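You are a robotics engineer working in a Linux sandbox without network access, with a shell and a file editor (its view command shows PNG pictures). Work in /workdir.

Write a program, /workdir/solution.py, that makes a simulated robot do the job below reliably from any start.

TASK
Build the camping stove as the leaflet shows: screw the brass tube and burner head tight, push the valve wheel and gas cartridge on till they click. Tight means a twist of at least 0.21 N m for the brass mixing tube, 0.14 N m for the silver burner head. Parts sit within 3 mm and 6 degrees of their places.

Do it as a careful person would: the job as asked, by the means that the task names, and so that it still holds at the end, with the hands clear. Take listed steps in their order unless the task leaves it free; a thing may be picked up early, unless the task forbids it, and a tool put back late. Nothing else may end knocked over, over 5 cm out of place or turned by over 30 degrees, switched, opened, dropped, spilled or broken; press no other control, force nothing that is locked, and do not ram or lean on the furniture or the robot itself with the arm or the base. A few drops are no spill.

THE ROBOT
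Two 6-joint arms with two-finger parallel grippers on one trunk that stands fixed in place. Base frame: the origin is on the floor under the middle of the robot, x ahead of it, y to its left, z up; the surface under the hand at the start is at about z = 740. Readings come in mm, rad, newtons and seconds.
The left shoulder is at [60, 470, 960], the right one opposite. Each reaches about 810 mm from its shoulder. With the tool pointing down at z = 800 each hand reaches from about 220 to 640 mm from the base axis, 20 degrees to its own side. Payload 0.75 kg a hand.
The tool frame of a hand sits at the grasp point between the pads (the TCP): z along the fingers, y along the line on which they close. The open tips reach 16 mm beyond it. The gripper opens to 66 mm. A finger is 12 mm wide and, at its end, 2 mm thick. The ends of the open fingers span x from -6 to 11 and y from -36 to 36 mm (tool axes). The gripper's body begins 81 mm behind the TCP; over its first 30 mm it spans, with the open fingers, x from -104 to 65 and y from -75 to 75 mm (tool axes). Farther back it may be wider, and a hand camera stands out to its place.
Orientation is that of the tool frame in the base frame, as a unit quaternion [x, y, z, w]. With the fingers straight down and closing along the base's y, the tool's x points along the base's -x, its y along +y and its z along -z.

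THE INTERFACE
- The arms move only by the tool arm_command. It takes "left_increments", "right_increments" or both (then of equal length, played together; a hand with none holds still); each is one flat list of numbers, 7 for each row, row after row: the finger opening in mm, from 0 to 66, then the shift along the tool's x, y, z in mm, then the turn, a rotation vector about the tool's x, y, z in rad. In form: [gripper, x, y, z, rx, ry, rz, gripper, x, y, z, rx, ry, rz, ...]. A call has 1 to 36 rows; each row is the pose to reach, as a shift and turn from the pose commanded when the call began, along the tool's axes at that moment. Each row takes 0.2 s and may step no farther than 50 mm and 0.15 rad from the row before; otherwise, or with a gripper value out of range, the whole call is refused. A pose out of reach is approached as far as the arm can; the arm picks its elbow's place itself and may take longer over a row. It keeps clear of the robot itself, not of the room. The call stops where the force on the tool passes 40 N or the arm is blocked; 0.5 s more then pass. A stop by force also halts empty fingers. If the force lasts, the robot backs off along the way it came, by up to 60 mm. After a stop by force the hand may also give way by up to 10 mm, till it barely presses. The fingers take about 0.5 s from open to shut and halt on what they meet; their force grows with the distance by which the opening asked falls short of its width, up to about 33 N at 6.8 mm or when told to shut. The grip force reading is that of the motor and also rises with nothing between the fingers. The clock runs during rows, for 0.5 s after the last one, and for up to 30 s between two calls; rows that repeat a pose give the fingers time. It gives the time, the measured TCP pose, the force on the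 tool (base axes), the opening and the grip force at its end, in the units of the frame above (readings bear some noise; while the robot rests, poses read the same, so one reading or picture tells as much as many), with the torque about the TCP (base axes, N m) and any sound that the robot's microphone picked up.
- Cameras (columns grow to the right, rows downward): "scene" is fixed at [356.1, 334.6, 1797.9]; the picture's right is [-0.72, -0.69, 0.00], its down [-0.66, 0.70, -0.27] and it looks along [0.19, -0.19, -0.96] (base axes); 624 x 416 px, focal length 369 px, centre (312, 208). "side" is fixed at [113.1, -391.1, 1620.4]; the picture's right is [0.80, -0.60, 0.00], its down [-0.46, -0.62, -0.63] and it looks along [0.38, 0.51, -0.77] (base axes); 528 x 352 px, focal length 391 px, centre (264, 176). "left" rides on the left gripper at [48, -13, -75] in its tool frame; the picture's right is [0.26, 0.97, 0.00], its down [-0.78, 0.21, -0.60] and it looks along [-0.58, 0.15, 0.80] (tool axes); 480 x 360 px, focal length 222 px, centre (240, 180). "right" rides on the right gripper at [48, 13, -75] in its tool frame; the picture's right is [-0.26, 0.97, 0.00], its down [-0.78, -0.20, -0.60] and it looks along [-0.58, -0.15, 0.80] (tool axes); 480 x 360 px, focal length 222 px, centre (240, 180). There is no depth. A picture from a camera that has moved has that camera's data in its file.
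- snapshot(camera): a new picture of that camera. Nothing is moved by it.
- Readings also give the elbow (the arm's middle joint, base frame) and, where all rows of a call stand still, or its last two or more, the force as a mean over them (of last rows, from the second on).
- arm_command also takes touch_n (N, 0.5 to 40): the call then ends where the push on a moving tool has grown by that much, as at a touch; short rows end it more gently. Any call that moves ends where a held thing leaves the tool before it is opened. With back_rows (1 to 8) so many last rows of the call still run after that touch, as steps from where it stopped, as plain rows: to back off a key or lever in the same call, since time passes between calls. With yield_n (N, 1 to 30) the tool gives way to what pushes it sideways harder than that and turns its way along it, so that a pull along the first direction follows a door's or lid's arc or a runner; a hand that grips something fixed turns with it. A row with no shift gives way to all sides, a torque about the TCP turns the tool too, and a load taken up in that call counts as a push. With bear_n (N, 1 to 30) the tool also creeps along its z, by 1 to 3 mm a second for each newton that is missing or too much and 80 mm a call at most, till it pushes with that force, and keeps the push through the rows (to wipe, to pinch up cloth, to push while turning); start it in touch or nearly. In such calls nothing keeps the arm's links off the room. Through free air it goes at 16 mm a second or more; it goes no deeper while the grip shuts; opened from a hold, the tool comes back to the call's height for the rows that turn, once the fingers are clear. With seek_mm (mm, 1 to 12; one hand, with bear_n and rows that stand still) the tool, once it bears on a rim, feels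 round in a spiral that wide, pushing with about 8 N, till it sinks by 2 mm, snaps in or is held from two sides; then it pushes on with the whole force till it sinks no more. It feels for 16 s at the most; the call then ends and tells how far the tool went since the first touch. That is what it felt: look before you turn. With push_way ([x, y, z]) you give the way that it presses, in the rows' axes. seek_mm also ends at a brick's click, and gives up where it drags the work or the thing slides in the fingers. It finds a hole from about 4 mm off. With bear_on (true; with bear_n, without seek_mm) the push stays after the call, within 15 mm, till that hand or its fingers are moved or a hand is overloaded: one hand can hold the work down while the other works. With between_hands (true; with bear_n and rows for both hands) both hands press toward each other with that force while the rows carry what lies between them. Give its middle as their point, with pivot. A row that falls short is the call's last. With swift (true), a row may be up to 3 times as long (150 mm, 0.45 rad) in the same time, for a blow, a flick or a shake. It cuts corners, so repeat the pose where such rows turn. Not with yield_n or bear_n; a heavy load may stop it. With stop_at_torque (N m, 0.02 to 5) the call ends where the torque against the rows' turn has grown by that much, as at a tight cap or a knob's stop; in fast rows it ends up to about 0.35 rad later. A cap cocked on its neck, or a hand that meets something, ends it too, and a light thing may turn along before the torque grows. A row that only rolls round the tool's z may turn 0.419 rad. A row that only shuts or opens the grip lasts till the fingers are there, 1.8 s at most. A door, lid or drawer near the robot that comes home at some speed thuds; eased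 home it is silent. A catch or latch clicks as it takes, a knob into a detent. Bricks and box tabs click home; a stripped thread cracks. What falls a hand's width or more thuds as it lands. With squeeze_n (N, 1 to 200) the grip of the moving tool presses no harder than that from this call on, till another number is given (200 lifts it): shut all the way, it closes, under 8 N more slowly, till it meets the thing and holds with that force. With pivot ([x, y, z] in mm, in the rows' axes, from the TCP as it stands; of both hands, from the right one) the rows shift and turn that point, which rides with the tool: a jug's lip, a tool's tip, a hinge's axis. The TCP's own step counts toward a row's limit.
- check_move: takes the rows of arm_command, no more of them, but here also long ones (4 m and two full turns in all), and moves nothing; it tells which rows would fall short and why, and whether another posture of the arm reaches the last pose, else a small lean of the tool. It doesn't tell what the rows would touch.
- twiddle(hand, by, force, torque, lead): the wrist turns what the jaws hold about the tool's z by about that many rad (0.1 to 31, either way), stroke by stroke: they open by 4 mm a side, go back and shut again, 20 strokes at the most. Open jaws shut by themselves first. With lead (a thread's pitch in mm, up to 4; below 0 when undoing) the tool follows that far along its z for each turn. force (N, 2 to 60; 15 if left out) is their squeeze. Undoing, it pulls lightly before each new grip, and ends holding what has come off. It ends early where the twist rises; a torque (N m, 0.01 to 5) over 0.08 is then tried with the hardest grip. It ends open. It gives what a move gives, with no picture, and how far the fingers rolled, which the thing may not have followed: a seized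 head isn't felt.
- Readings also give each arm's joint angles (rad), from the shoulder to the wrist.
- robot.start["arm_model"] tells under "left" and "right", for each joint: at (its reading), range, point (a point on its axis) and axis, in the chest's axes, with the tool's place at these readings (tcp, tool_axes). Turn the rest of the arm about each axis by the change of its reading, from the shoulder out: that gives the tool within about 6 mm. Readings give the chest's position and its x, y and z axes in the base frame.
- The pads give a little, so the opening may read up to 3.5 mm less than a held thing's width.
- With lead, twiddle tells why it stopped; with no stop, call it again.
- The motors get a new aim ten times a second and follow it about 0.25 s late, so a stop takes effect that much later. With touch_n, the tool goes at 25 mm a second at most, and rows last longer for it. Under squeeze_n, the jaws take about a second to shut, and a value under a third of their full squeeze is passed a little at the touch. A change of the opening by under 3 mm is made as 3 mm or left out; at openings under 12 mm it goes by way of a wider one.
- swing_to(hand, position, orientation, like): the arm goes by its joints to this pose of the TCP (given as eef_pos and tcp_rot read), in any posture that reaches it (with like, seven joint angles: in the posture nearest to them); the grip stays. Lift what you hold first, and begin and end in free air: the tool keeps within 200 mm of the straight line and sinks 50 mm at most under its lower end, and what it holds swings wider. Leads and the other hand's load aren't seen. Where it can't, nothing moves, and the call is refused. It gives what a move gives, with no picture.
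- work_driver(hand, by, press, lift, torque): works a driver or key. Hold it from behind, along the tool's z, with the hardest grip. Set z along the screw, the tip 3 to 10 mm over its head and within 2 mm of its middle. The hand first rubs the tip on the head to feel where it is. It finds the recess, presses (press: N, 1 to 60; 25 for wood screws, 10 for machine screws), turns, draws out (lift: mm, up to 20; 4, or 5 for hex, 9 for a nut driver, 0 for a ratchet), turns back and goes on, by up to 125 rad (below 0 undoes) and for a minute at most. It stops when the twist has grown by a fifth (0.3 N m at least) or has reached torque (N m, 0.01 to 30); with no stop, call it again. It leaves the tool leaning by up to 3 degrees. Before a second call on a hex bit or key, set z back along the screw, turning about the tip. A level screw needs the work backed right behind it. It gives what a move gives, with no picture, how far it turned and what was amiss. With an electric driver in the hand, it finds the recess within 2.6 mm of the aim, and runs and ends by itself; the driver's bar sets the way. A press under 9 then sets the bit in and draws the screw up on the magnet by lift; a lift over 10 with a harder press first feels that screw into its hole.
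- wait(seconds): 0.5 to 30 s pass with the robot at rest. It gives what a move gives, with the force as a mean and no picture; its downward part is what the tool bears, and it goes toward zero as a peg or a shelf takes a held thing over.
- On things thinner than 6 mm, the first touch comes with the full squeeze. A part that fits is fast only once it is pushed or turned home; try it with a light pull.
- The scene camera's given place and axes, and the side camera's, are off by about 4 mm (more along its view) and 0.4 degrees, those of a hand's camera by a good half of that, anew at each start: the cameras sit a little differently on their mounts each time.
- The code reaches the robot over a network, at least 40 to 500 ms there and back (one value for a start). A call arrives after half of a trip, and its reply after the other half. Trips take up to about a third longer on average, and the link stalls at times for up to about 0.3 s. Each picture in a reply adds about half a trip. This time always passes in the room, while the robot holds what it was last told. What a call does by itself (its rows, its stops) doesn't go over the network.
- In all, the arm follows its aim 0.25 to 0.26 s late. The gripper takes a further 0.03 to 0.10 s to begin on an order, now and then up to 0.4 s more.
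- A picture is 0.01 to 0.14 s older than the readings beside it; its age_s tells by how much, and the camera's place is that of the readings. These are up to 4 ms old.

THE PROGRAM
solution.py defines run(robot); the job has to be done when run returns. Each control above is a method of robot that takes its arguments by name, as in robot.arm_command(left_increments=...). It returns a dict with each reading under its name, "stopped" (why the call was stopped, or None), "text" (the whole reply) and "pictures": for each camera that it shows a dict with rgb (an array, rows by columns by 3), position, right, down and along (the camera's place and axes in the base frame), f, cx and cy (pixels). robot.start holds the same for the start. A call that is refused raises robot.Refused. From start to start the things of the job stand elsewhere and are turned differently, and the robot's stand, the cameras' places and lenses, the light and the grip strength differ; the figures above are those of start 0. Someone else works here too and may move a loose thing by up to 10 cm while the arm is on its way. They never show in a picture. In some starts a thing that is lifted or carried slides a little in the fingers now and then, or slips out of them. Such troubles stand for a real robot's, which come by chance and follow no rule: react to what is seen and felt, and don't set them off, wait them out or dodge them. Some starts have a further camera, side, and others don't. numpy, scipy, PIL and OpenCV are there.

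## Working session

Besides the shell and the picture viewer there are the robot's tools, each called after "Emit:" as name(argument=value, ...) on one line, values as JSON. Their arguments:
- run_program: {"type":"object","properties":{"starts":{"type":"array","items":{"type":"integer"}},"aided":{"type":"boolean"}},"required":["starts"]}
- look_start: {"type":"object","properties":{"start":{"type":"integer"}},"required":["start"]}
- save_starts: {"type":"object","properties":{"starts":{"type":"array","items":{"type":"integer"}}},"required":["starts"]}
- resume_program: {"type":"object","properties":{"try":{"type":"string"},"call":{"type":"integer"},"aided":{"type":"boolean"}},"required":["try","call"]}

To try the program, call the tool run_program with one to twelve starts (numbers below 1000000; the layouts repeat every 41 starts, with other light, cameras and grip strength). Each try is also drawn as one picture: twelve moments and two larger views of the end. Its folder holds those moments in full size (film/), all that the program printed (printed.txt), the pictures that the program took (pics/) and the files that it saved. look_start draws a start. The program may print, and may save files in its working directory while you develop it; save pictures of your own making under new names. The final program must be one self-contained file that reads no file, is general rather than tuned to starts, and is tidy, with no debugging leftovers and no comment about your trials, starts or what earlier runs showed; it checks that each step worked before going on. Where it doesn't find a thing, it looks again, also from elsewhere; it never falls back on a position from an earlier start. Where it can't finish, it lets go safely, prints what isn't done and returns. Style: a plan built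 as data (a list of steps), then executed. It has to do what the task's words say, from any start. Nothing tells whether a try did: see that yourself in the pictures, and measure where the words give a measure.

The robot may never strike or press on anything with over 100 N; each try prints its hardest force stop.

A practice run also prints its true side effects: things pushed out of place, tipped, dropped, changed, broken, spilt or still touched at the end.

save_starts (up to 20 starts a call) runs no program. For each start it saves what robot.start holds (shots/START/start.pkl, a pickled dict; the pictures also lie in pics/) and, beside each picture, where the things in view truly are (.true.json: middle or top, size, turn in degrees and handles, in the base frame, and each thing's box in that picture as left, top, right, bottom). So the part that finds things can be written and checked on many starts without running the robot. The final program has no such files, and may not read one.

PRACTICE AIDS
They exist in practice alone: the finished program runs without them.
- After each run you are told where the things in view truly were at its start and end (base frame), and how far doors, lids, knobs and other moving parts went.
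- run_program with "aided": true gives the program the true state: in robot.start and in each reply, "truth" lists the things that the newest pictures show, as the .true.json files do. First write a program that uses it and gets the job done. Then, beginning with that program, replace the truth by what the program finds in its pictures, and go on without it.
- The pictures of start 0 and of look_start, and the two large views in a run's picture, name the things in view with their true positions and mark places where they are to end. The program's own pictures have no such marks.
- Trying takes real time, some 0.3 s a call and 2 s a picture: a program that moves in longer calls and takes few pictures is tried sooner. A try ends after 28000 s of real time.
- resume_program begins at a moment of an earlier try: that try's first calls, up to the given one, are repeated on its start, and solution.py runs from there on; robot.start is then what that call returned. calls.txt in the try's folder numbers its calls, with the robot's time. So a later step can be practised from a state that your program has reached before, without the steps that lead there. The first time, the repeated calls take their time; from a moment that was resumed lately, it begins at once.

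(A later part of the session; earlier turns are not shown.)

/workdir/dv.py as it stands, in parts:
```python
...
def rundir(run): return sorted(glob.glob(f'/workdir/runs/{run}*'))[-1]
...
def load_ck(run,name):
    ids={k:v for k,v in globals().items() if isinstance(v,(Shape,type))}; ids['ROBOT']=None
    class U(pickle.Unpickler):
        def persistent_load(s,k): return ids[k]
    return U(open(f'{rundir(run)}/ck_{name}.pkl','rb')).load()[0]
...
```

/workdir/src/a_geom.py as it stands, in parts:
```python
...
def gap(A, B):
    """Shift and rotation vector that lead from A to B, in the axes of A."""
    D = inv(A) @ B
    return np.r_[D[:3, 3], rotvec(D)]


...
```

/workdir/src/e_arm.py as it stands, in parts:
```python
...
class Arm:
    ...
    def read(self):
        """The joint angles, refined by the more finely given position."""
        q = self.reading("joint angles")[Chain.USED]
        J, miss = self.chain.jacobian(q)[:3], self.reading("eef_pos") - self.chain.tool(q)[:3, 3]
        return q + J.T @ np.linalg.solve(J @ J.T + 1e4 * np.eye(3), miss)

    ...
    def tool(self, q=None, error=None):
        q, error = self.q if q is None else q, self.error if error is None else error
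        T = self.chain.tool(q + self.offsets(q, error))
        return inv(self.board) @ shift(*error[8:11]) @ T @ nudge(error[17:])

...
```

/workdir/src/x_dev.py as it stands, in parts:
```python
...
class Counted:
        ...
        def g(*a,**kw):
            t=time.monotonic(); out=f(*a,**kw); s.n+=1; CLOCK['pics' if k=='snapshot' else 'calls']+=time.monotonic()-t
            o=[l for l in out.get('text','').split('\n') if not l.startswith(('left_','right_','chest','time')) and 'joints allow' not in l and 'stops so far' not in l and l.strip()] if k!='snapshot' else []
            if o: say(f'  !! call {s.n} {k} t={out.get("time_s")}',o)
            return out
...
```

Emit:
run_program(starts=[449,516,525,515,419,519])

```text
start 449: the program ran to its end; ended at 646 s after 303 calls; force stops 0; side effects: stove can is still touched; picture: runs/041_start449/film.png
truly, at the start (base frame, mm): black slotted dish middle [498.0, -377.0, 763.0], turned 116.0 degrees; steel pot arm middle [473.0, 339.0, 789.0], turned 0.0 degrees; steel pot arm middle [473.0, 289.0, 789.0], turned 0.0 degrees; steel pot arm middle [473.0, 239.0, 789.0], turned 0.0 degrees; gold wind petal middle [608.0, 374.0, 784.0], turned 0.0 degrees; gold wind petal middle [608.0, 334.0, 784.0], turned 0.0 degrees; gold wind petal middle [608.0, 294.0, 784.0], turned 0.0 degrees; gold wind petal middle [608.0, 254.0, 784.0], turned 0.0 degrees; gold wind petal middle [608.0, 214.0, 784.0], turned 0.0 degrees; gold wind petal middle [608.0, 174.0, 784.0], turned 0.0 degrees; brass mixing tube middle [427.0, -253.0, 772.0], turned 127.0 degrees; silver burner head middle [456.0, -35.0, 762.0], turned -53.0 degrees; black valve wheel middle [601.0, -240.0, 763.0], turned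 -155.0 degrees; blue gas cartridge middle [673.0, -183.0, 787.0], turned -180.0 degrees; orange stove body middle [558.0, 17.0, 786.0], turned -90.0 degrees; stove board middle [558.0, -10.0, 753.0], turned -90.0 degrees
truly, at the end (base frame, mm): black slotted dish middle [493.0, -388.0, 763.0], turned 121.0 degrees; steel pot arm middle [409.0, 324.0, 789.0], turned 5.0 degrees; steel pot arm middle [413.0, 274.0, 789.0], turned 5.0 degrees; steel pot arm middle [418.0, 225.0, 789.0], turned 5.0 degrees; gold wind petal middle [541.0, 367.0, 784.0], turned 5.0 degrees; gold wind petal middle [544.0, 327.0, 784.0], turned 5.0 degrees; gold wind petal middle [547.0, 287.0, 784.0], turned 5.0 degrees; gold wind petal middle [551.0, 248.0, 784.0], turned 5.0 degrees; gold wind petal middle [554.0, 208.0, 784.0], turned 5.0 degrees; gold wind petal middle [557.0, 168.0, 784.0], turned 5.0 degrees; brass mixing tube middle [412.0, -270.0, 772.0], turned 132.0 degrees; silver burner head middle [426.0, -48.0, 762.0], turned -49.0 degrees; black valve wheel middle [585.0, -243.0, 763.0], turned -151.0 degrees; blue gas cartridge middle [534.0, -168.0, 788.0], turned -175.0 degrees; stove board middle [521.0, -18.0, 753.0], turned -85.0 degrees; orange stove body middle [519.0, 9.0, 787.0], turned -85.0 degrees
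Trying again: the cartridge doesn't click.
Trying again: the cartridge doesn't click.
Trying again: the cartridge doesn't click.
Trying again: the cartridge doesn't click.
Trying again: the cartridge doesn't click.
Trying again: the cartridge doesn't click.
CRASH Trouble("the cartridge doesn't click")

start 516: the program ran to its end; ended at 617 s after 289 calls; force stops 1, the hardest at 40 N; side effects: stove can is still touched; picture: runs/041_start516/film.png
truly, at the start (base frame, mm): black slotted dish middle [495.0, -303.0, 763.0], turned -168.0 degrees; steel pot arm middle [424.0, 439.0, 789.0], turned 0.0 degrees; steel pot arm middle [424.0, 389.0, 789.0], turned 0.0 degrees; steel pot arm middle [424.0, 339.0, 789.0], turned 0.0 degrees; gold wind petal middle [558.0, 474.0, 784.0], turned 0.0 degrees; gold wind petal middle [558.0, 434.0, 784.0], turned 0.0 degrees; gold wind petal middle [558.0, 394.0, 784.0], turned 0.0 degrees; gold wind petal middle [558.0, 354.0, 784.0], turned 0.0 degrees; gold wind petal middle [558.0, 314.0, 784.0], turned 0.0 degrees; gold wind petal middle [558.0, 274.0, 784.0], turned 0.0 degrees; brass mixing tube middle [355.0, -164.0, 772.0], turned 150.0 degrees; silver burner head middle [394.0, 147.0, 762.0], turned 163.0 degrees; black valve wheel middle [400.0, 55.0, 763.0], turned 75.0 degrees; blue gas cartridge middle [623.0, -83.0, 787.0], turned -180.0 degrees; orange stove body middle [508.0, 116.0, 786.0], turned -90.0 degrees; stove board middle [508.0, 90.0, 753.0], turned -90.0 degrees
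truly, at the end (base frame, mm): black slotted dish middle [492.0, -313.0, 763.0], turned -163.0 degrees; steel pot arm middle [356.0, 421.0, 789.0], turned 5.0 degrees; steel pot arm middle [360.0, 371.0, 789.0], turned 5.0 degrees; steel pot arm middle [364.0, 321.0, 789.0], turned 5.0 degrees; gold wind petal middle [487.0, 464.0, 784.0], turned 5.0 degrees; gold wind petal middle [490.0, 425.0, 784.0], turned 5.0 degrees; gold wind petal middle [494.0, 385.0, 784.0], turned 5.0 degrees; gold wind petal middle [497.0, 345.0, 784.0], turned 5.0 degrees; gold wind petal middle [501.0, 305.0, 784.0], turned 5.0 degrees; gold wind petal middle [504.0, 265.0, 784.0], turned 5.0 degrees; brass mixing tube middle [340.0, -187.0, 772.0], turned 155.0 degrees; silver burner head middle [355.0, 129.0, 762.0], turned 167.0 degrees; black valve wheel middle [369.0, 38.0, 763.0], turned 80.0 degrees; blue gas cartridge middle [490.0, -85.0, 788.0], turned 4.0 degrees; stove board middle [469.0, 79.0, 753.0], turned -85.0 degrees; orange stove body middle [467.0, 105.0, 786.0], turned -86.0 degrees
Trying again: the cartridge doesn't click.
Trying again: the cartridge doesn't click.
Trying again: the right hand doesn't get to where it should.
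Trying again: the right hand doesn't get to where it should.
Trying again: the cartridge doesn't click.
Trying again: the right hand was stopped: stopped in row 3 (right hand): the force on the tool passed its limit at 40 N (the readings are from after the stop); the commanded pose is now the measured one.
CRASH Trouble("the right hand doesn't get to where it should")

start 525: the program ran to its end; ended at 604 s after 268 calls; force stops 1, the hardest at 40 N; side effects: stove can is still touched; picture: runs/041_start525/film.png
truly, at the start (base frame, mm): black slotted dish middle [474.0, -327.0, 763.0], turned 80.0 degrees; steel pot arm middle [373.0, 389.0, 789.0], turned 0.0 degrees; steel pot arm middle [373.0, 339.0, 789.0], turned 0.0 degrees; steel pot arm middle [373.0, 289.0, 789.0], turned 0.0 degrees; gold wind petal middle [508.0, 424.0, 784.0], turned 0.0 degrees; gold wind petal middle [508.0, 384.0, 784.0], turned 0.0 degrees; gold wind petal middle [508.0, 344.0, 784.0], turned 0.0 degrees; gold wind petal middle [508.0, 304.0, 784.0], turned 0.0 degrees; gold wind petal middle [508.0, 264.0, 784.0], turned 0.0 degrees; gold wind petal middle [508.0, 224.0, 784.0], turned 0.0 degrees; brass mixing tube middle [354.0, -209.0, 772.0], turned -98.0 degrees; silver burner head middle [302.0, 42.0, 762.0], turned -24.0 degrees; black valve wheel middle [587.0, 3.0, 763.0], turned -39.0 degrees; blue gas cartridge middle [573.0, -133.0, 787.0], turned -180.0 degrees; orange stove body middle [458.0, 67.0, 786.0], turned -90.0 degrees; stove board middle [458.0, 40.0, 753.0], turned -90.0 degrees
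truly, at the end (base frame, mm): black slotted dish middle [473.0, -339.0, 763.0], turned 81.0 degrees; steel pot arm middle [374.0, 390.0, 789.0], turned 0.0 degrees; steel pot arm middle [374.0, 340.0, 789.0], turned 0.0 degrees; steel pot arm middle [374.0, 290.0, 789.0], turned 0.0 degrees; gold wind petal middle [508.0, 425.0, 784.0], turned 0.0 degrees; gold wind petal middle [508.0, 385.0, 784.0], turned 0.0 degrees; gold wind petal middle [508.0, 345.0, 784.0], turned 0.0 degrees; gold wind petal middle [508.0, 305.0, 784.0], turned 0.0 degrees; gold wind petal middle [508.0, 265.0, 784.0], turned 0.0 degrees; gold wind petal middle [508.0, 225.0, 784.0], turned 0.0 degrees; brass mixing tube middle [347.0, -201.0, 772.0], turned -98.0 degrees; silver burner head middle [302.0, 44.0, 762.0], turned -24.0 degrees; black valve wheel middle [587.0, 5.0, 763.0], turned -39.0 degrees; blue gas cartridge middle [458.0, -107.0, 788.0], turned 0.0 degrees; stove board middle [458.0, 42.0, 753.0], turned -90.0 degrees; orange stove body middle [459.0, 70.0, 787.0], turned -90.0 degrees
Trying again: the right hand doesn't get to where it should.
Trying again: the cartridge doesn't click.
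Trying again: the cartridge doesn't click.
Trying again: the right hand doesn't get to where it should.
Trying again: the cartridge doesn't click.
Trying again: the cartridge doesn't click.
CRASH Trouble("the cartridge doesn't click")

start 515: the program ran to its end; ended at 646 s after 286 calls; force stops 5, the hardest at 40 N; side effects: none; picture: runs/041_start515/film.png
truly, at the start (base frame, mm): black slotted dish middle [605.0, -282.0, 763.0], turned -47.0 degrees; steel pot arm middle [474.0, 489.0, 789.0], turned 0.0 degrees; steel pot arm middle [474.0, 439.0, 789.0], turned 0.0 degrees; steel pot arm middle [474.0, 389.0, 789.0], turned 0.0 degrees; gold wind petal middle [608.0, 524.0, 784.0], turned 0.0 degrees; gold wind petal middle [608.0, 484.0, 784.0], turned 0.0 degrees; gold wind petal middle [608.0, 444.0, 784.0], turned 0.0 degrees; gold wind petal middle [608.0, 404.0, 784.0], turned 0.0 degrees; gold wind petal middle [608.0, 364.0, 784.0], turned 0.0 degrees; gold wind petal middle [608.0, 324.0, 784.0], turned 0.0 degrees; brass mixing tube middle [398.0, 70.0, 772.0], turned 178.0 degrees; silver burner head middle [491.0, -72.0, 762.0], turned 100.0 degrees; black valve wheel middle [506.0, -19.0, 763.0], turned -101.0 degrees; blue gas cartridge middle [673.0, -33.0, 787.0], turned -180.0 degrees; orange stove body middle [558.0, 166.0, 786.0], turned -90.0 degrees; stove board middle [558.0, 140.0, 753.0], turned -90.0 degrees
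truly, at the end (base frame, mm): black slotted dish middle [604.0, -288.0, 763.0], turned -42.0 degrees; steel pot arm middle [405.0, 470.0, 789.0], turned 5.0 degrees; steel pot arm middle [409.0, 420.0, 789.0], turned 5.0 degrees; steel pot arm middle [413.0, 370.0, 789.0], turned 5.0 degrees; gold wind petal middle [536.0, 514.0, 784.0], turned 5.0 degrees; gold wind petal middle [539.0, 474.0, 784.0], turned 5.0 degrees; gold wind petal middle [543.0, 434.0, 784.0], turned 5.0 degrees; gold wind petal middle [546.0, 394.0, 784.0], turned 5.0 degrees; gold wind petal middle [550.0, 354.0, 784.0], turned 5.0 degrees; gold wind petal middle [553.0, 314.0, 784.0], turned 5.0 degrees; brass mixing tube middle [369.0, 47.0, 772.0], turned -177.0 degrees; silver burner head middle [472.0, -88.0, 762.0], turned 105.0 degrees; black valve wheel middle [490.0, 58.0, 763.0], turned -94.0 degrees; blue gas cartridge middle [531.0, -17.0, 788.0], turned -176.0 degrees; green hiking shorts middle [629.0, -543.0, 773.0], its own corners (two of the hem, then the upper outer ends) [[581.0, -533.0, 741.0], [587.0, -650.0, 741.0], [696.0, -664.0, 745.0], [722.0, -515.0, 743.0]], the middle of its top edge [650.0, -619.0, 741.0], 19% lying open
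Trying again: the cartridge doesn't click.

start 419: the program ran to its end; ended at 640 s after 310 calls; force stops 0; side effects: none; picture: runs/041_start419/film.png
truly, at the start (base frame, mm): black slotted dish middle [520.0, -360.0, 763.0], turned 167.0 degrees; steel pot arm middle [474.0, 389.0, 789.0], turned 0.0 degrees; steel pot arm middle [474.0, 339.0, 789.0], turned 0.0 degrees; steel pot arm middle [474.0, 289.0, 789.0], turned 0.0 degrees; gold wind petal middle [608.0, 424.0, 784.0], turned 0.0 degrees; gold wind petal middle [608.0, 384.0, 784.0], turned 0.0 degrees; gold wind petal middle [608.0, 344.0, 784.0], turned 0.0 degrees; gold wind petal middle [608.0, 304.0, 784.0], turned 0.0 degrees; gold wind petal middle [608.0, 264.0, 784.0], turned 0.0 degrees; gold wind petal middle [608.0, 224.0, 784.0], turned 0.0 degrees; brass mixing tube middle [584.0, -153.0, 772.0], turned -55.0 degrees; silver burner head middle [411.0, -197.0, 762.0], turned -136.0 degrees; black valve wheel middle [448.0, 24.0, 763.0], turned 88.0 degrees; blue gas cartridge middle [673.0, -133.0, 787.0], turned -180.0 degrees; stove board middle [558.0, 40.0, 753.0], turned -90.0 degrees; orange stove body middle [558.0, 66.0, 786.0], turned -90.0 degrees
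truly, at the end (base frame, mm): black slotted dish middle [515.0, -369.0, 763.0], turned 172.0 degrees; steel pot arm middle [403.0, 374.0, 789.0], turned 5.0 degrees; steel pot arm middle [408.0, 325.0, 789.0], turned 5.0 degrees; steel pot arm middle [412.0, 275.0, 789.0], turned 5.0 degrees; gold wind petal middle [535.0, 418.0, 784.0], turned 5.0 degrees; gold wind petal middle [538.0, 378.0, 784.0], turned 5.0 degrees; gold wind petal middle [542.0, 338.0, 784.0], turned 5.0 degrees; gold wind petal middle [545.0, 299.0, 784.0], turned 5.0 degrees; gold wind petal middle [548.0, 259.0, 784.0], turned 5.0 degrees; gold wind petal middle [552.0, 219.0, 784.0], turned 5.0 degrees; brass mixing tube middle [471.0, -125.0, 772.0], turned -44.0 degrees; silver burner head middle [392.0, -216.0, 762.0], turned -131.0 degrees; black valve wheel middle [410.0, 8.0, 763.0], turned 93.0 degrees; blue gas cartridge middle [532.0, -112.0, 788.0], turned -175.0 degrees
Trying again: the cartridge slipped out of the right hand.
Trying again: the right hand doesn't get to where it should.

start 519: the program ran to its end; ended at 462 s after 175 calls; force stops 0; side effects: none; picture: runs/041_start519/film.png
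truly, at the start (base frame, mm): black slotted dish middle [487.0, -473.0, 763.0], turned -65.0 degrees; steel pot arm middle [374.0, 289.0, 789.0], turned 0.0 degrees; steel pot arm middle [374.0, 239.0, 789.0], turned 0.0 degrees; steel pot arm middle [374.0, 189.0, 789.0], turned 0.0 degrees; gold wind petal middle [508.0, 324.0, 784.0], turned 0.0 degrees; gold wind petal middle [508.0, 284.0, 784.0], turned 0.0 degrees; gold wind petal middle [508.0, 244.0, 784.0], turned 0.0 degrees; gold wind petal middle [508.0, 204.0, 784.0], turned 0.0 degrees; gold wind petal middle [508.0, 164.0, 784.0], turned 0.0 degrees; gold wind petal middle [508.0, 124.0, 784.0], turned 0.0 degrees; brass mixing tube middle [324.0, -265.0, 772.0], turned -24.0 degrees; silver burner head middle [306.0, -91.0, 762.0], turned -122.0 degrees; black valve wheel middle [430.0, -206.0, 763.0], turned 124.0 degrees; blue gas cartridge middle [573.0, -233.0, 787.0], turned -180.0 degrees; orange stove body middle [458.0, -34.0, 786.0], turned -90.0 degrees; stove board middle [458.0, -60.0, 753.0], turned -90.0 degrees
truly, at the end (base frame, mm): black slotted dish middle [487.0, -472.0, 763.0], turned -65.0 degrees; steel pot arm middle [374.0, 288.0, 789.0], turned 0.0 degrees; steel pot arm middle [374.0, 238.0, 789.0], turned 0.0 degrees; steel pot arm middle [374.0, 188.0, 789.0], turned 0.0 degrees; gold wind petal middle [508.0, 323.0, 784.0], turned 0.0 degrees; gold wind petal middle [508.0, 283.0, 784.0], turned 0.0 degrees; gold wind petal middle [508.0, 243.0, 784.0], turned 0.0 degrees; gold wind petal middle [508.0, 203.0, 784.0], turned 0.0 degrees; gold wind petal middle [508.0, 163.0, 784.0], turned 0.0 degrees; gold wind petal middle [508.0, 123.0, 784.0], turned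 0.0 degrees; brass mixing tube middle [324.0, -264.0, 772.0], turned -24.0 degrees; silver burner head middle [306.0, -90.0, 762.0], turned -122.0 degrees; black valve wheel middle [416.0, -197.0, 763.0], turned 134.0 degrees; blue gas cartridge middle [458.0, -205.0, 788.0], turned 180.0 degrees; green hiking shorts middle [529.0, -743.0, 773.0], its own corners (two of the hem, then the upper outer ends) [[481.0, -733.0, 741.0], [487.0, -850.0, 741.0], [596.0, -864.0, 745.0], [622.0, -715.0, 743.0]], the middle of its top edge [550.0, -819.0, 741.0], 19% lying open
```

```bash
cd /workdir; for s in 449 525; do echo == $s; grep -n "flex\|push\|TROUBLE\|peek\|try\|AGAIN\|!!" runs/041_start$s/notes.txt | cut -c1-190 | head -42; done
```

```text
== 449
81:[340]   flex -0.18 -0.09 [  4.1   1.2 -11. ] [ 100.02 -243.21  153.07] 580.61
82:[341]   flex 0.03 0.02 [ 2.7  0.7 -0.2] [ 106.6  -241.56  156.3 ] 580.61
83:[346]   flex 0.01 0.23 [3.3 2.6 1. ] [  96.11 -244.71   86.9 ] 556.49
84:[348]   flex -0.12 -0.06 [ 7.1  3.2 -8.9] [  84.05 -248.27  144.96] 561.42
85:[350]   flex 0.03 0.02 [-11.3  -4.5  -0.9] [  90.19 -246.89  147.5 ] 561.57
86:[354]   flex 0.01 0.21 [3.5 1.  1.8] [  76.36 -250.94   85.7 ] 535.47
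96:[369]   try 0 [0. 0.] [0. 0.] [-2.91  0.15  6.68]
98:[373]   push 3 4.0 -> [-0.09  1.29  4.78  0.1   0.01 -0.04] [ 4.3 -1.8  5.3] [-0.36  0.24  0.  ]
99:[374]   push 8 4.07 -> [-0.44  1.62  2.81  0.18 -0.28 -0.12] [ -4.3 -11.8   3.3] [ 0.21  0.02 -0.04]
100:[376]   push 10 4.4 -> [-0.29  1.84  2.43  0.24 -0.3  -0.1 ] [-11.3 -17.5   3.5] [ 0.   -0.08  0.03]
101:[378]   push 12 4.92 -> [-0.18  1.58  1.95  0.15 -0.22 -0.1 ] [-13.6 -21.3   5.4] [ 0.13 -0.1  -0.1 ]
102:[379]   push 14 5.22 -> [-0.32  1.61  1.36  0.17 -0.05 -0.09] [-11.6 -21.4   5.6] [-0.24 -0.29  0.05]
103:[381]   push 16 5.55 -> [-0.09  1.3   1.06 -0.01 -0.1   0.01] [ -7.2 -23.1   4.8] [ 0.06  0.27 -0.01]
104:[383]   push 18 5.63 -> [-0.04  1.84  0.38  0.17  0.    0.04] [ -8.6 -23.3   5.4] [-0.34 -0.11  0.08]
105:[384]   push 20 6.14 -> [0.09 1.81 0.27 0.18 0.01 0.04] [ -9.4 -25.    6.1] [-0.14 -0.06 -0.1 ]
106:[386]   push 22 6.63 -> [0.18 1.73 0.19 0.18 0.01 0.05] [ -9.  -24.8   5.6] [-0.11 -0.08  0.01]
107:[388]   push 24 7.06 -> [-0.    1.75  0.08  0.14  0.13  0.05] [-13.8 -26.3   4.4] [ 0.19 -0.29 -0.09]
108:  !! call 149 arm_command t=389.2 ['stopped in row 5 (right hand): the arm was blocked; the commanded pose is now the measured one']
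109:[389] TROUBLE the cartridge doesn't click
121:[407]   try 0 [0. 0.] [0. 0.] [ 0.57  0.59 11.17]
123:[411]   push 3 4.0 -> [-0.39  1.11  6.17 -0.01 -0.05 -0.14] [ 2.2 -3.4  5.6] [0.01 0.27 0.05]
124:[412]   push 8 4.0 -> [-0.54  2.2   3.38  0.27 -0.28 -0.12] [ 1.5 -7.5  3.7] [-0.33  0.31 -0.02]
125:[414]   push 10 4.8 -> [ 0.06  2.04  2.37  0.31 -0.53 -0.37] [ -4.1 -13.    5.6] [-0.18  0.05 -0.05]
126:[416]   push 12 5.47 -> [ 0.07  2.02  2.28  0.29 -0.53 -0.36] [ -3.  -15.9   6.7] [ 0.07  0.31 -0.1 ]
127:[417]   push 14 6.13 -> [ 0.24  1.81  1.6   0.17 -0.65 -0.27] [ -4.8 -18.9   8.3] [ 0.08  0.36 -0.06]
128:[419]   push 16 6.61 -> [ 0.24  1.84  0.9   0.25 -0.44 -0.29] [ -5.6 -19.7   9.9] [-0.43  0.07 -0.08]
129:[420]   push 18 7.13 -> [ 0.29  1.85  0.82  0.25 -0.43 -0.33] [ -6.9 -21.8   7.3] [-0.1  -0.08 -0.18]
130:[422]   push 20 7.65 -> [ 0.14  1.73  0.73  0.17 -0.33 -0.28] [ -6.8 -23.5   7.3] [ 0.13  0.1  -0.12]
131:[424]   push 22 8.07 -> [ 0.14  1.61  0.71  0.1  -0.34 -0.26] [-10.8 -25.3   6. ] [ 0.26 -0.29 -0.19]
132:[425]   push 24 8.4 -> [ 0.21  1.95  0.11  0.2  -0.16 -0.2 ] [ -0.1 -19.8   7.1] [-0.62  0.31  0.03]
133:[427]   push 26 9.0 -> [ 0.32  1.95  0.09  0.26 -0.21 -0.17] [ -3.2 -20.8   8. ] [-0.53  0.28  0.03]
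134:[429]   push 28 9.6 -> [ 0.56  2.1  -0.    0.34 -0.3  -0.2 ] [ -0.2 -20.1   7.7] [-0.52  0.48  0.14]
135:  !! call 174 arm_command t=430.0 ['stopped in row 3 (right hand): the arm was blocked; the commanded pose is now the measured one']
136:[430] TROUBLE the cartridge doesn't click
149:[448]   try 0 [0. 0.] [0. 0.] [-0.92  0.64  8.04]
151:[451]   push 3 4.0 -> [ 2.62  1.43  6.2  -0.06 -0.11  0.21] [ 6.8 -0.2  3.6] [0.13 0.07 0.01]
152:[453]   push 8 4.18 -> [0.9  1.63 3.35 0.05 0.03 0.12] [-1.5 -9.5  4.6] [-0.19  0.06 -0.03]
153:[454]   push 10 4.53 -> [ 1.3   1.58  2.95  0.02 -0.18  0.14] [ -1.7 -12.6   5.5] [-0.16 -0.02 -0.05]
154:[456]   push 12 4.83 -> [ 1.    1.83  2.04  0.01 -0.1  -0.08] [ -0.8 -14.1   7.5] [-0.52  0.31  0.13]
155:[458]   push 14 5.33 -> [ 1.01  1.84  1.85  0.01 -0.09 -0.04] [ -2.  -16.6   6.1] [-0.26  0.13  0.01]
156:[460]   push 16 5.85 -> [ 0.89  1.89  1.41  0.04 -0.12 -0.1 ] [ -6.9 -20.    6.7] [-0.33 -0.41 -0.13]
157:[461]   push 18 6.4 -> [ 0.88  1.9   1.21  0.06 -0.07 -0.22] [ -7.  -21.1   4.5] [-0.07 -0.33 -0.26]
== 525
42:[247]   flex -0.18 -0.09 [  3.    2.  -11.4] [ 101.8  -241.79  132.27] 568.67
43:[248]   flex 0.03 0.02 [ 0.9 -0.2 -0.7] [ 107.95 -238.96  134.59] 568.75
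44:[252]   flex 0.01 0.18 [2.1 0.7 1.9] [  98.66 -245.93   80.68] 546.46
45:[255]   flex -0.12 -0.06 [  3.4   1.7 -10.7] [  86.11 -251.76  137.5 ] 551.62
46:[256]   flex 0.03 0.02 [-1.9 -0.9  0. ] [  92.46 -248.53  139.78] 551.67
47:[260]   flex 0.01 0.2 [2.  1.8 1.9] [  79.52 -257.83   80.09] 524.52
58:[276] TROUBLE the right hand doesn't get to where it should
71:[294]   try 0 [0. 0.] [0. 0.] [1.28 2.24 8.56]
73:[297]   push 3 4.0 -> [ 4.73  2.13  6.9   0.24 -0.54  0.42] [ 3.7 -3.5  9.5] [ 0.27  0.   -0.04]
74:[299]   push 6 4.75 -> [ 1.46  1.84  3.09  0.34 -0.38  0.2 ] [ 2.  -5.7 10. ] [-0.18  0.13  0.06]
75:[300]   push 8 5.26 -> [ 1.55  1.92  2.3   0.29 -0.38  0.07] [ -6.6 -15.    9.1] [ 0.47 -0.34 -0.13]
76:[302]   push 10 5.83 -> [ 1.57  1.67  1.59  0.22 -0.39  0.04] [ -6.9 -18.9  10.1] [ 0.39 -0.21 -0.12]
77:[304]   push 12 6.21 -> [ 1.81  1.63  1.09  0.27 -0.47  0.1 ] [ -6.4 -21.4  12. ] [ 0.37  0.04 -0.03]
78:[306]   push 14 6.55 -> [ 1.8   1.3   0.36  0.09 -0.56  0.2 ] [ -7.9 -22.4  10.3] [ 0.27 -0.02 -0.08]
79:[307]   push 16 6.63 -> [ 1.82  1.68 -0.71  0.24 -0.45  0.16] [-11.3 -27.4  12.5] [ 0.3  -0.55 -0.07]
80:[309]   push 18 7.01 -> [ 2.06  1.62 -1.18  0.23 -0.44  0.04] [ -7.3 -27.9  13.2] [ 0.05 -0.06  0.05]
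81:  !! call 106 arm_command t=310.4 ['stopped in row 5 (right hand): the arm was blocked; the commanded pose is now the measured one']
82:[310] TROUBLE the cartridge doesn't click
95:[328]   try 0 [0. 0.] [0. 0.] [ 4.55  2.92 12.13]
97:[332]   push 3 4.0 -> [ 5.06  3.15 10.46  0.02 -0.33  0.13] [ 8.6 -1.2 13.3] [0.06 0.33 0.06]
98:[334]   push 6 5.56 -> [-2.17  3.61  1.25  0.43  0.39  0.39] [ 6.3 -3.7 14.4] [-0.07  0.26  0.18]
99:[335]   push 8 7.49 -> [-1.92  3.34  0.96  0.36  0.38  0.39] [ -4.4 -15.6  18.3] [ 0.44 -0.24 -0.07]
100:[337]   push 10 9.2 -> [-1.97  2.55 -0.13  0.24  0.07  0.33] [ -3.3 -16.5  20.4] [ 0.43  0.04 -0.02]
101:[339]   push 12 10.0 -> [-1.5   1.84 -0.99  0.09 -0.15  0.3 ] [ -7.8 -22.3  24.1] [ 0.45 -0.03  0.02]
102:[340]   push 14 10.0 -> [-1.58  1.4  -2.27  0.18 -0.1   0.18] [ -9.3 -24.2  22.5] [ 0.46 -0.21 -0.08]
103:[342]   push 16 10.0 -> [-0.79  1.   -4.07  0.15 -0.23 -0.07] [-11.9 -28.3  23.9] [ 0.34 -0.43 -0.38]
104:  !! call 126 arm_command t=343.6 ['stopped in row 5 (right hand): the force on the tool passed its limit at 40 N (the readings are from after the stop); the commanded pose is now the me
105:[344] TROUBLE the cartridge doesn't click
119:[363] TROUBLE the right hand doesn't get to where it should
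126:  r peek n92 sup0.78 z0.8 [ 0.15  2.35 -0.39  0.14 -0.1  -0.  ] #32
127:  r peekbody n9 sup0.72 z0.8 [ 0.63 -0.15 -0.01  0.11  0.12 -0.43] #32
128:[404] peek open can [-137.82  -31.32   30.32  -32.63 -108.66] body [-0.15 -1.42 -0.27  0.92  0.25  1.02] gap 65.9 0.0 tool [-138.55 -141.12   98.41]
157:[478]   try 0 [0. 0.] [0. 0.] [ 1.11  0.24 11.54]
159:[482]   push 8 4.0 -> [ 0.48  2.81  3.69  0.43 -0.15  0.02] [ -4.4 -13.5   3.4] [-0.12  0.19 -0.06]
160:[483]   push 10 5.28 -> [ 0.55  2.61  3.36  0.32 -0.2   0.09] [ -9.9 -19.4   4.9] [-0.09 -0.48 -0.03]
161:[485]   push 12 6.41 -> [ 0.8   2.76  3.27  0.4  -0.29  0.05] [-10.  -23.4   6.8] [ 0.15 -0.32 -0.04]
162:[487]   push 14 7.66 -> [ 0.67  2.79  2.93  0.39 -0.26  0.01] [-10.3 -25.4   9.5] [ 0.25 -0.21 -0.1 ]
163:[488]   push 16 8.93 -> [ 0.5   2.64  2.43  0.34 -0.17  0.08] [ -6.  -25.1  11.8] [-0.09  0.24  0.01]
164:[490]   push 18 10.0 -> [ 0.71  2.58  2.26  0.31 -0.25  0.13] [ -7.7 -26.8  13.2] [ 0.09  0.09 -0.06]
165:[492]   push 20 10.0 -> [ 0.91  2.14  1.48  0.07 -0.15  0.06] [ -8.7 -27.9  12.8] [-0.31 -0.07  0.13]
166:[493]   push 22 10.0 -> [ 0.96  2.11  1.3   0.06 -0.14  0.03] [-13.1 -31.5  10.9] [ 0.17 -0.41 -0.01]
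167:[495]   push 24 10.0 -> [ 0.96  2.1   1.17  0.05 -0.12  0.02] [ -9.7 -29.3   9.9] [-0.09 -0.03  0.07]
```

```bash
cd /workdir; for d in runs/03[6-9]_* runs/04[01]_*; do python - $d <<'E'
import sys,re
d=sys.argv[1]
try: L=open(d+'/notes.txt').read().split('\n')
except: sys.exit()
i0=[i for i,l in enumerate(L) if 'STEP cartridge' in l]
if not i0: sys.exit()
L=L[i0[0]:]; last=None; n=0; mx=0
for l in L:
    if ' push ' in l: last=l
    if 'TROUBLE' in l and 'click' in l: n+=1
    if 'heard: snap' in l:
        print(d[5:],'fails',n,re.sub(' +',' ',last)[:130]); break
else: print(d[5:],'NO SNAP',n)
E
done
```

```text
036_start127 NO SNAP 0
036_start128 NO SNAP 0
036_start131 fails 0 [2388] push 16 -> [ 1.54 4.62 1.12 2.22 -0.1 -0.74] [ -6.5 -22.8 1.5]
036_start132 NO SNAP 5
036_start145 NO SNAP 0
039_start505 NO SNAP 0
039_start506 fails 0 [2056] push 16 -> [-0.65 4.3 0.9 1.39 0.04 -0.5 ] [ -9.8 -24.8 3.2]
039_start511 fails 0 [2284] push 14 -> [ 1.23 4.77 0.64 2.5 -0.84 -0.87] [-11.3 -24.1 4.1]
039_start515 fails 0 [2679] push 14 -> [-0.54 2.49 0.83 0.84 0.19 -0.17] [-19. -26. 3.6]
039_start516 NO SNAP 6
039_start518 fails 0 [1926] push 14 -> [-1.12 2.67 0.41 0.72 0.33 0.04] [-14.3 -27.1 2.8]
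039_start519 fails 0 [2737] push 14 -> [-0.32 4.65 2.32 1.9 0.45 -0.84] [ -6.5 -23. 5.1]
039_start520 fails 0 [2134] push 18 -> [ 1.85 5.29 1.68 1.64 -0.26 -0.67] [-14.2 -31.7 3.3]
039_start521 fails 0 [1960] push 18 -> [ 0.43 4.82 -2.61 1.2 -0.07 -0.16] [ -6. -21.5 2.8]
039_start523 fails 0 [2429] push 14 -> [ 0.3 2.38 2.05 0.98 0.24 -0.13] [ -6.9 -19.6 3.5]
039_start525 fails 0 [2150] push 16 -> [ 0.9 5.15 1.87 1.88 -0.54 -1.11] [-12.2 -28. 1.5]
040_start419 fails 0 [395] push 12 5.92 -> [-0.85 2.9 -4.84 1.76 -1.3 -1.55] [-18.1 -25.2 8.8] [-0.36 -0.34 0.43]
040_start449 NO SNAP 6
040_start505 NO SNAP 0
040_start513 NO SNAP 1
040_start515 fails 0 [692] push 16 14.0 -> [ 0.79 6.59 -3.29 2.71 -0.49 -2.14] [-14.2 -30.1 15.4] [-0.43 -0.41 0.54]
040_start516 NO SNAP 5
040_start519 fails 0 [324] push 8 4.12 -> [ 1.89 6.81 1.21 3.5 -1.75 -1.37] [-18.5 -25.5 3.8] [-0.25 -0.59 0.49]
040_start520 NO SNAP 4
040_start521 NO SNAP 5
040_start525 NO SNAP 4
041_start419 fails 0 [512] push 26 10.0 -> [-0.34 2.48 -1.42 0.14 0.53 0.5 ] [ -9.8 -23.7 7.3] [0.01 0.07 0.12]
041_start449 NO SNAP 7
041_start515 fails 1 [458] push 30 10.0 -> [-0. 3.43 -4.46 0.2 -0.51 -0.61] [-10.9 -25.9 6.5] [ 0.04 0.05 -0.12]
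041_start516 NO SNAP 3
041_start519 fails 0 [327] push 18 4.21 -> [0.08 1.52 0.71 0.2 0.08 0.23] [ -7.1 -24.8 4.1] [-0.41 0.17 0.24]
041_start525 NO SNAP 5
```

```bash
cd /workdir; cat > t46.py <<'E'
from dv import *
import sys
rows=[]
for run in sorted(glob.glob('runs/04[01]_*')+glob.glob('runs/039_*')):
    try: S=pickle.load(open(run+'/sent.pkl','rb')); W=load_ck(run[5:],'cartridge')
    except Exception as e: continue
    for i,s in enumerate(S):
        arm=getattr(W.bench,s['side']); g=gap(arm.chain.tool(s['q']),arm.chain.tool(s['aim'])); t=np.linalg.norm(g[:3])
        st=str(s['stop'])
        if (t>66 and 'force' not in st) or 'blocked' in st:
            p=S[i-1]; gp=gap(arm.chain.tool(p['q']),arm.chain.tool(s['aim']))
            rows.append((np.linalg.norm(gp[:3]),t,run[5:],s['tag'][:5],np.round((s['aim']-p['q'])*1e3).astype(int),round(np.linalg.norm(gp[3:])*1e3),st[:18] if 'blocked' in st else '',np.round(s['F'])))
rows.sort(key=lambda r:-r[0])
for r in rows:
    if r[6]: print(round(r[0],1),round(r[1],1),*r[2:])
print('---- not blocked, largest')
for r in sorted([r for r in rows if not r[6]],key=lambda r:-r[1])[:12]: print(round(r[0],1),round(r[1],1),*r[2:])
print('---- not blocked, largest waist')
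for r in sorted([r for r in rows if not r[6]],key=lambda r:-abs(r[4][0]))[:8]: print(round(r[0],1),round(r[1],1),*r[2:])
E
OMP_NUM_THREADS=1 python t46.py; grep -A3 "shove" runs/040_start519/notes.txt | cut -c1-200 | head
```

```text
94.9 95.0 041_start449 cartr [159 -23 -24  26  11  12] 146 stopped in row 5 ( [-2. -0. -1.]
82.3 82.4 041_start449 cartr [139 -13 -22  27   5  11] 123 stopped in row 4 ( [7. 3. 2.]
79.3 79.5 041_start449 cartr [135 -18 -24  17  -5   8] 126 stopped in row 3 ( [-6. -3. -0.]
78.1 78.1 040_start449 cartr [129  37   4  29  11  33] 120 stopped in row 5 ( [-3. -1.  0.]
77.1 77.2 041_start449 cartr [130 -13 -22  25 -11  12] 114 stopped in row 5 ( [-6. -2. -1.]
75.7 75.5 040_start449 cartr [129  17  -6  40   6  72] 80 stopped in row 5 ( [-6. -3.  1.]
75.2 75.1 040_start525 cartr [130  13 -28  68  -3  67] 79 stopped in row 5 ( [ 4.  3. -1.]
74.7 74.6 041_start525 cartr [133   3 -27  27 -14   4] 117 stopped in row 5 ( [2. 2. 1.]
---- not blocked, largest
108.6 108.4 041_start449 cartr [183 -29 -19  28  15   3] 177  [ -9. -22.   6.]
107.8 107.7 041_start449 cartr [181 -28 -20  28  17   3] 177  [ -6. -20.   5.]
107.0 106.9 041_start449 cartr [180 -28 -20  27  17   2] 176  [  1. -19.   7.]
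106.0 106.0 041_start449 cartr [178 -27 -18  29  15   2] 173  [  3. -18.   7.]
105.0 104.7 041_start449 cartr [177 -27 -17  27  13   2] 172  [  7. -15.   9.]
103.9 103.8 041_start449 cartr [176 -26 -16  24  13   4] 170  [ -2. -19.   9.]
102.7 102.6 041_start449 cartr [174 -25 -16  24  14   3] 169  [ -0. -18.   8.]
101.3 101.1 041_start449 cartr [173 -24 -15  21  13   5] 167  [  1. -18.  10.]
99.7 99.4 041_start449 cartr [170 -21 -17  19  19   7] 165  [ -9. -22.  10.]
98.0 97.9 041_start449 cartr [168 -19 -15  18  18   6] 163  [ -3. -18.  11.]
96.1 96.0 041_start449 cartr [165 -18 -13  17  18   6] 160  [  5. -13.  12.]
94.1 94.1 041_start449 cartr [162 -18 -13  16  18   6] 157  [  2. -14.  12.]
---- not blocked, largest waist
108.6 108.4 041_start449 cartr [183 -29 -19  28  15   3] 177  [ -9. -22.   6.]
107.8 107.7 041_start449 cartr [181 -28 -20  28  17   3] 177  [ -6. -20.   5.]
107.0 106.9 041_start449 cartr [180 -28 -20  27  17   2] 176  [  1. -19.   7.]
106.0 106.0 041_start449 cartr [178 -27 -18  29  15   2] 173  [  3. -18.   7.]
105.0 104.7 041_start449 cartr [177 -27 -17  27  13   2] 172  [  7. -15.   9.]
103.9 103.8 041_start449 cartr [176 -26 -16  24  13   4] 170  [ -2. -19.   9.]
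102.7 102.6 041_start449 cartr [174 -25 -16  24  14   3] 169  [ -0. -18.   8.]
101.3 101.1 041_start449 cartr [173 -24 -15  21  13   5] 167  [  1. -18.  10.]
```

```bash
cd /workdir; sed -n 47,72p runs/041_start525/notes.txt | cut -c1-170; grep -h -B4 "try 0" runs/039_start5{06,11,15,18,25}/notes.txt | grep -A4 -B1 "toward \[0. 0.\] 13.3" | grep "toward\|try" | cut -c1-140; grep CHECKP runs/041_start{449,525}/notes.txt
```

```text
[260]   flex 0.01 0.2 [2.  1.8 1.9] [  79.52 -257.83   80.09] 524.52
  r look n208 sup0.84 z0.5 [ 0.22 -0.31 -0.12 -0.02  0.01 -0.01] #23
  r body n87 sup0.58 z0.4 [ 0.07  0.02 -0.03  0.05  0.02  0.14] #23
  r body n94 sup0.73 z1.0 [-0.52  0.26 -1.04  1.58  0.52  0.35] #23
  r cartridge n148 sup0.75 z0.6 [ 0.    1.15 -0.23  0.71  0.08 -0.05] #23
[268]   toward [0. 0.] 18.3 -> [ 6.86  8.85 18.31  0.59 -0.53  0.63] [ -9.9 -10.6  10.5]
[270]   toward [0. 0.] 13.3 -> [ 7.56  8.17 17.32  0.34 -0.56  0.84] [ -9.7 -10.8  12.7]
  r look n193 sup0.84 z0.8 [ 0.11  0.12 -0.19 -0.04  0.01 -0.  ] #24
  r body n168 sup0.68 z0.6 [ 0.26  0.05  0.13 -0.22 -0.19 -0.19] #24
  r body n163 sup0.69 z0.9 [ 0.75  1.04  0.45 -1.49 -0.33 -0.55] #24
  r cartridge n150 sup0.77 z0.9 [ 0.29 -2.59 -0.   -1.82 -0.24  0.01] #24
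[276] TROUBLE the right hand doesn't get to where it should
CHECKPOINT cartridge+ call 87
[279] STEP cartridge
[279] direct 0.04 stretch 474.83 tilt 73.87 lean 0.0
  r look n174 sup0.83 z0.4 [-0.07 -0.04  0.04 -0.   -0.03 -0.01] #25
  r body n148 sup0.71 z1.9 [ 0.13 -1.04  0.85 -0.13 -0.16 -0.16] #25
  r cartridge n150 sup0.80 z1.5 [ 0.03 -1.18  0.26 -1.51 -0.14 -0.02] #25
[286]   toward [0. 0.] 18.3 -> [-2.1   4.66 10.48  0.62  0.59  0.43] [-4.6 -5.1 15.9]
[288]   toward [0. 0.] 13.3 -> [-1.07  3.89 10.03  0.26  0.39  0.15] [-13.3 -12.3  18.4]
  r look n181 sup0.81 z0.9 [ 0.14  0.11 -0.15 -0.01  0.03 -0.01] #26
  r body n140 sup0.66 z1.1 [ 0.41  0.4  -0.44  0.05  0.03 -0.05] #26
  r body n142 sup0.66 z0.8 [ 0.52  0.84 -0.78  0.47  0.48 -0.57] #26
  r cartridge n140 sup0.74 z2.1 [-0.07 -0.05  0.42 -1.35 -0.21  0.01] #26
[294]   try 0 [0. 0.] [0. 0.] [1.28 2.24 8.56]
[295]   toward [0. 0.] 5.3 -> [ 4.75  2.31  7.09  0.33 -0.6   0.27] [-7.8 -8.6 16.4]
[2037]   toward [0. 0.] 13.3 -> [-1.53  1.63 12.95  0.3  -0.02 -0.11] [-10.1  -8.3   0.8]
[2043]   try 0 [0. 0.] [0. 0.] [ 0.32  0.35 11.05]
[2664]   toward [0. 0.] 13.3 -> [ 2.48  1.89 14.57  0.27 -0.11  0.29] [-9.1 -6.4  1.4]
[2670]   try 0 [0. 0.] [0. 0.] [ 0.65  0.6  11.92]
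[1909]   toward [0. 0.] 13.3 -> [ 0.77  1.71 13.6   0.3  -0.38 -0.3 ] [-10.8 -10.    0.8]
[1915]   try 0 [0. 0.] [0. 0.] [-0.44  0.53 10.65]
runs/041_start449/notes.txt:CHECKPOINT cartridge call 105
runs/041_start449/notes.txt:CHECKPOINT cartridge+ call 151
runs/041_start449/notes.txt:CHECKPOINT cartridge++ call 176
runs/041_start449/notes.txt:CHECKPOINT cartridge+++ call 205
runs/041_start449/notes.txt:CHECKPOINT cartridge++++ call 233
runs/041_start449/notes.txt:CHECKPOINT cartridge+++++ call 253
runs/041_start449/notes.txt:CHECKPOINT cartridge++++++ call 277
runs/041_start525/notes.txt:CHECKPOINT cartridge call 53
runs/041_start525/notes.txt:CHECKPOINT cartridge+ call 87
runs/041_start525/notes.txt:CHECKPOINT cartridge++ call 108
runs/041_start525/notes.txt:CHECKPOINT cartridge+++ call 128
runs/041_start525/notes.txt:CHECKPOINT cartridge++++ call 139
runs/041_start525/notes.txt:CHECKPOINT cartridge+++++ call 214
runs/041_start525/notes.txt:CHECKPOINT cartridge++++++ call 242
```

```bash
cd /workdir; cat > t47.py <<'E'
from dv import *
import sys
run,t0,t1=sys.argv[1],float(sys.argv[2]),float(sys.argv[3])
S=pickle.load(open(rundir(run)+'/sent.pkl','rb'))
for s in S:
    if t0<=s['t']<=t1: print(f"{s['t']:.0f}",s['side'][0],'q',np.round(s['q'],3),'aim-q',np.round((s['aim']-s['q'])*1e3).astype(int),'hold-q',np.round((s['hold']-s['q'])*1e3).astype(int),'band',np.round(s['band']*1e3).astype(int),np.round(s['F']),'STOP' if s['stop'] else '')
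E
python t47.py 041_start525 244 297
```

```text
247 r q [ 0.55  0.82  0.9   0.11  1.22 -1.13] aim-q [ -1 -53 -14   1  -1   0] hold-q [  2 -27 -16   1  -1   1] band [ 3 16  6  3  4  3] [  3.   2. -11.] 
248 r q [ 0.55  0.82  0.9   0.11  1.19 -1.13] aim-q [ -1 -22   2   3 -13  -3] hold-q [  2 -27 -17   1  -1   1] band [ 3 16  6  3  4  3] [ 1. -0. -1.] 
252 r q [ 0.55  0.82  1.09  0.12  0.99 -1.16] aim-q [ -1 -11  -4   5  -7  -6] hold-q [  2 -27 -16   1  -1   1] band [ 3 16  6  3  4  3] [2. 1. 2.] 
255 r q [ 0.55  0.73  1.05  0.12  1.16 -1.14] aim-q [ -1 -44 -24   2   1   2] hold-q [  2 -26 -16   1  -1   1] band [ 3 16  6  3  4  3] [  3.   2. -11.] 
256 r q [ 0.55  0.73  1.05  0.12  1.12 -1.14] aim-q [ -1 -13  -9   4  -8  -4] hold-q [  2 -26 -16   1  -1   1] band [ 3 16  6  3  4  3] [-2. -1.  0.] 
260 r q [ 0.55  0.74  1.24  0.13  0.92 -1.17] aim-q [  0 -11  -5   5  -7  -4] hold-q [  2 -25 -16   1  -1   1] band [ 3 16  6  3  4  3] [2. 2. 2.] 
264 r q [ 0.62  0.56  1.66  0.16  0.66 -1.15] aim-q [  0 -43   2   5 -14  -3] hold-q [  2 -21 -14   1  -1   1] band [ 3 16  6  3  4  3] [ 13.  10. -10.] 
268 r q [ 0.66  0.66  1.56  0.17  0.63 -1.11] aim-q [  9   1  -8   4 -12  -2] hold-q [ -1 -25 -10   1  -4  -3] band [ 3 16  7  3  4  3] [-10. -11.  10.] 
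270 r q [ 0.66  0.67  1.56  0.16  0.64 -1.1 ] aim-q [ 19  10 -15   3   1  -1] hold-q [  3 -22  -7   1  -5  -4] band [ 3 17  6  3  4  3] [-10. -11.  13.] 
272 r q [ 0.66  0.67  1.56  0.18  0.63 -1.12] aim-q [ 27  11 -10  15   1   0] hold-q [ 10 -16  -8   3  -4  -4] band [ 3 19  6  3  4  3] [ -8. -11.  14.] 
273 r q [ 0.66  0.67  1.55  0.19  0.63 -1.13] aim-q [33 14 -5 12 -1 -2] hold-q [ 17 -14  -8   6  -4  -2] band [ 3 20  6  3  4  2] [ -7. -10.  15.] 
275 r q [ 0.66  0.67  1.56  0.2   0.61 -1.14] aim-q [ 39  10  15   9 -17   7] hold-q [ 22 -12  -8   6  -4  -1] band [ 3 21  6  3  4  2] [ 4. -5. 18.] 
276 r q [ 0.66  0.67  1.57  0.19  0.6  -1.13] aim-q [43 13 12 -1  2 17] hold-q [ 28 -12  -3   6  -6  -1] band [ 3 21  8  3  5  2] [ 7. -2. 18.] 
277 r q [ 0.68  0.67  1.57  0.19  0.59 -1.13] aim-q [ 18 -11  -3   7   1   1] hold-q [ 33 -12  -1   5  -6   3] band [ 3 21  9  3  5  3] [4. 1. 2.] 
279 r q [ 0.68  0.62  1.66  0.23  0.55 -1.2 ] aim-q [-14 -26  -4   7   2  -9] hold-q [ 33 -11   0   5  -6   3] band [ 3 21  9  3  5  3] [ 9. 11. -4.] 
283 r q [ 0.65  0.6   1.66  0.23  0.63 -1.21] aim-q [  0 -42 -19  -1   2   5] hold-q [ 33 -10   0   5  -6   3] band [ 3 21  9  3  5  3] [  1.   1. -12.] 
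286 r q [ 0.66  0.66  1.61  0.28  0.58 -1.22] aim-q [ 2 10 -4  0 -9  6] hold-q [ 21 -15  -4   4  -6   4] band [ 7 23  9  3  5  3] [-5. -5. 16.] 
288 r q [ 0.66  0.66  1.59  0.27  0.59 -1.2 ] aim-q [ 2 13 -5 -4 -5 12] hold-q [ 14 -15  -1   2  -5   6] band [ 8 23  9  3  5  2] [-13. -12.  18.] 
290 r q [ 0.66  0.67  1.59  0.29  0.57 -1.21] aim-q [  2  15  -5   5 -12   3] hold-q [ 12 -13   0   2  -6   7] band [ 8 24  9  3  4  3] [-10. -10.  20.] 
291 r q [ 0.66  0.67  1.59  0.29  0.57 -1.22] aim-q [ -1  18  -4  13  -6 -11] hold-q [ 11 -12   0   2  -7   7] band [ 8 25  9  3  4  3] [-6. -7. 19.] 
292 r q [ 0.67  0.67  1.59  0.27  0.58 -1.19] aim-q [-2 13  1 -5  4  5] hold-q [ 10 -11   0   3  -7   3] band [ 8 25  9  4  4  3] [-8. -6. 13.] 
294 r q [ 0.67  0.67  1.59  0.27  0.58 -1.19] aim-q [  1  13   2 -16   9  16] hold-q [ 10 -11   0   2  -5   2] band [ 8 25  9  4  5  3] [-4. -2. 12.] 
295 r q [ 0.66  0.68  1.58  0.31  0.57 -1.22] aim-q [ 9 16 -8  0 -4  2] hold-q [ 10 -11   0  -1  -4   5] band [ 8 25  9  4  5  4] [-8. -9. 16.] 
```

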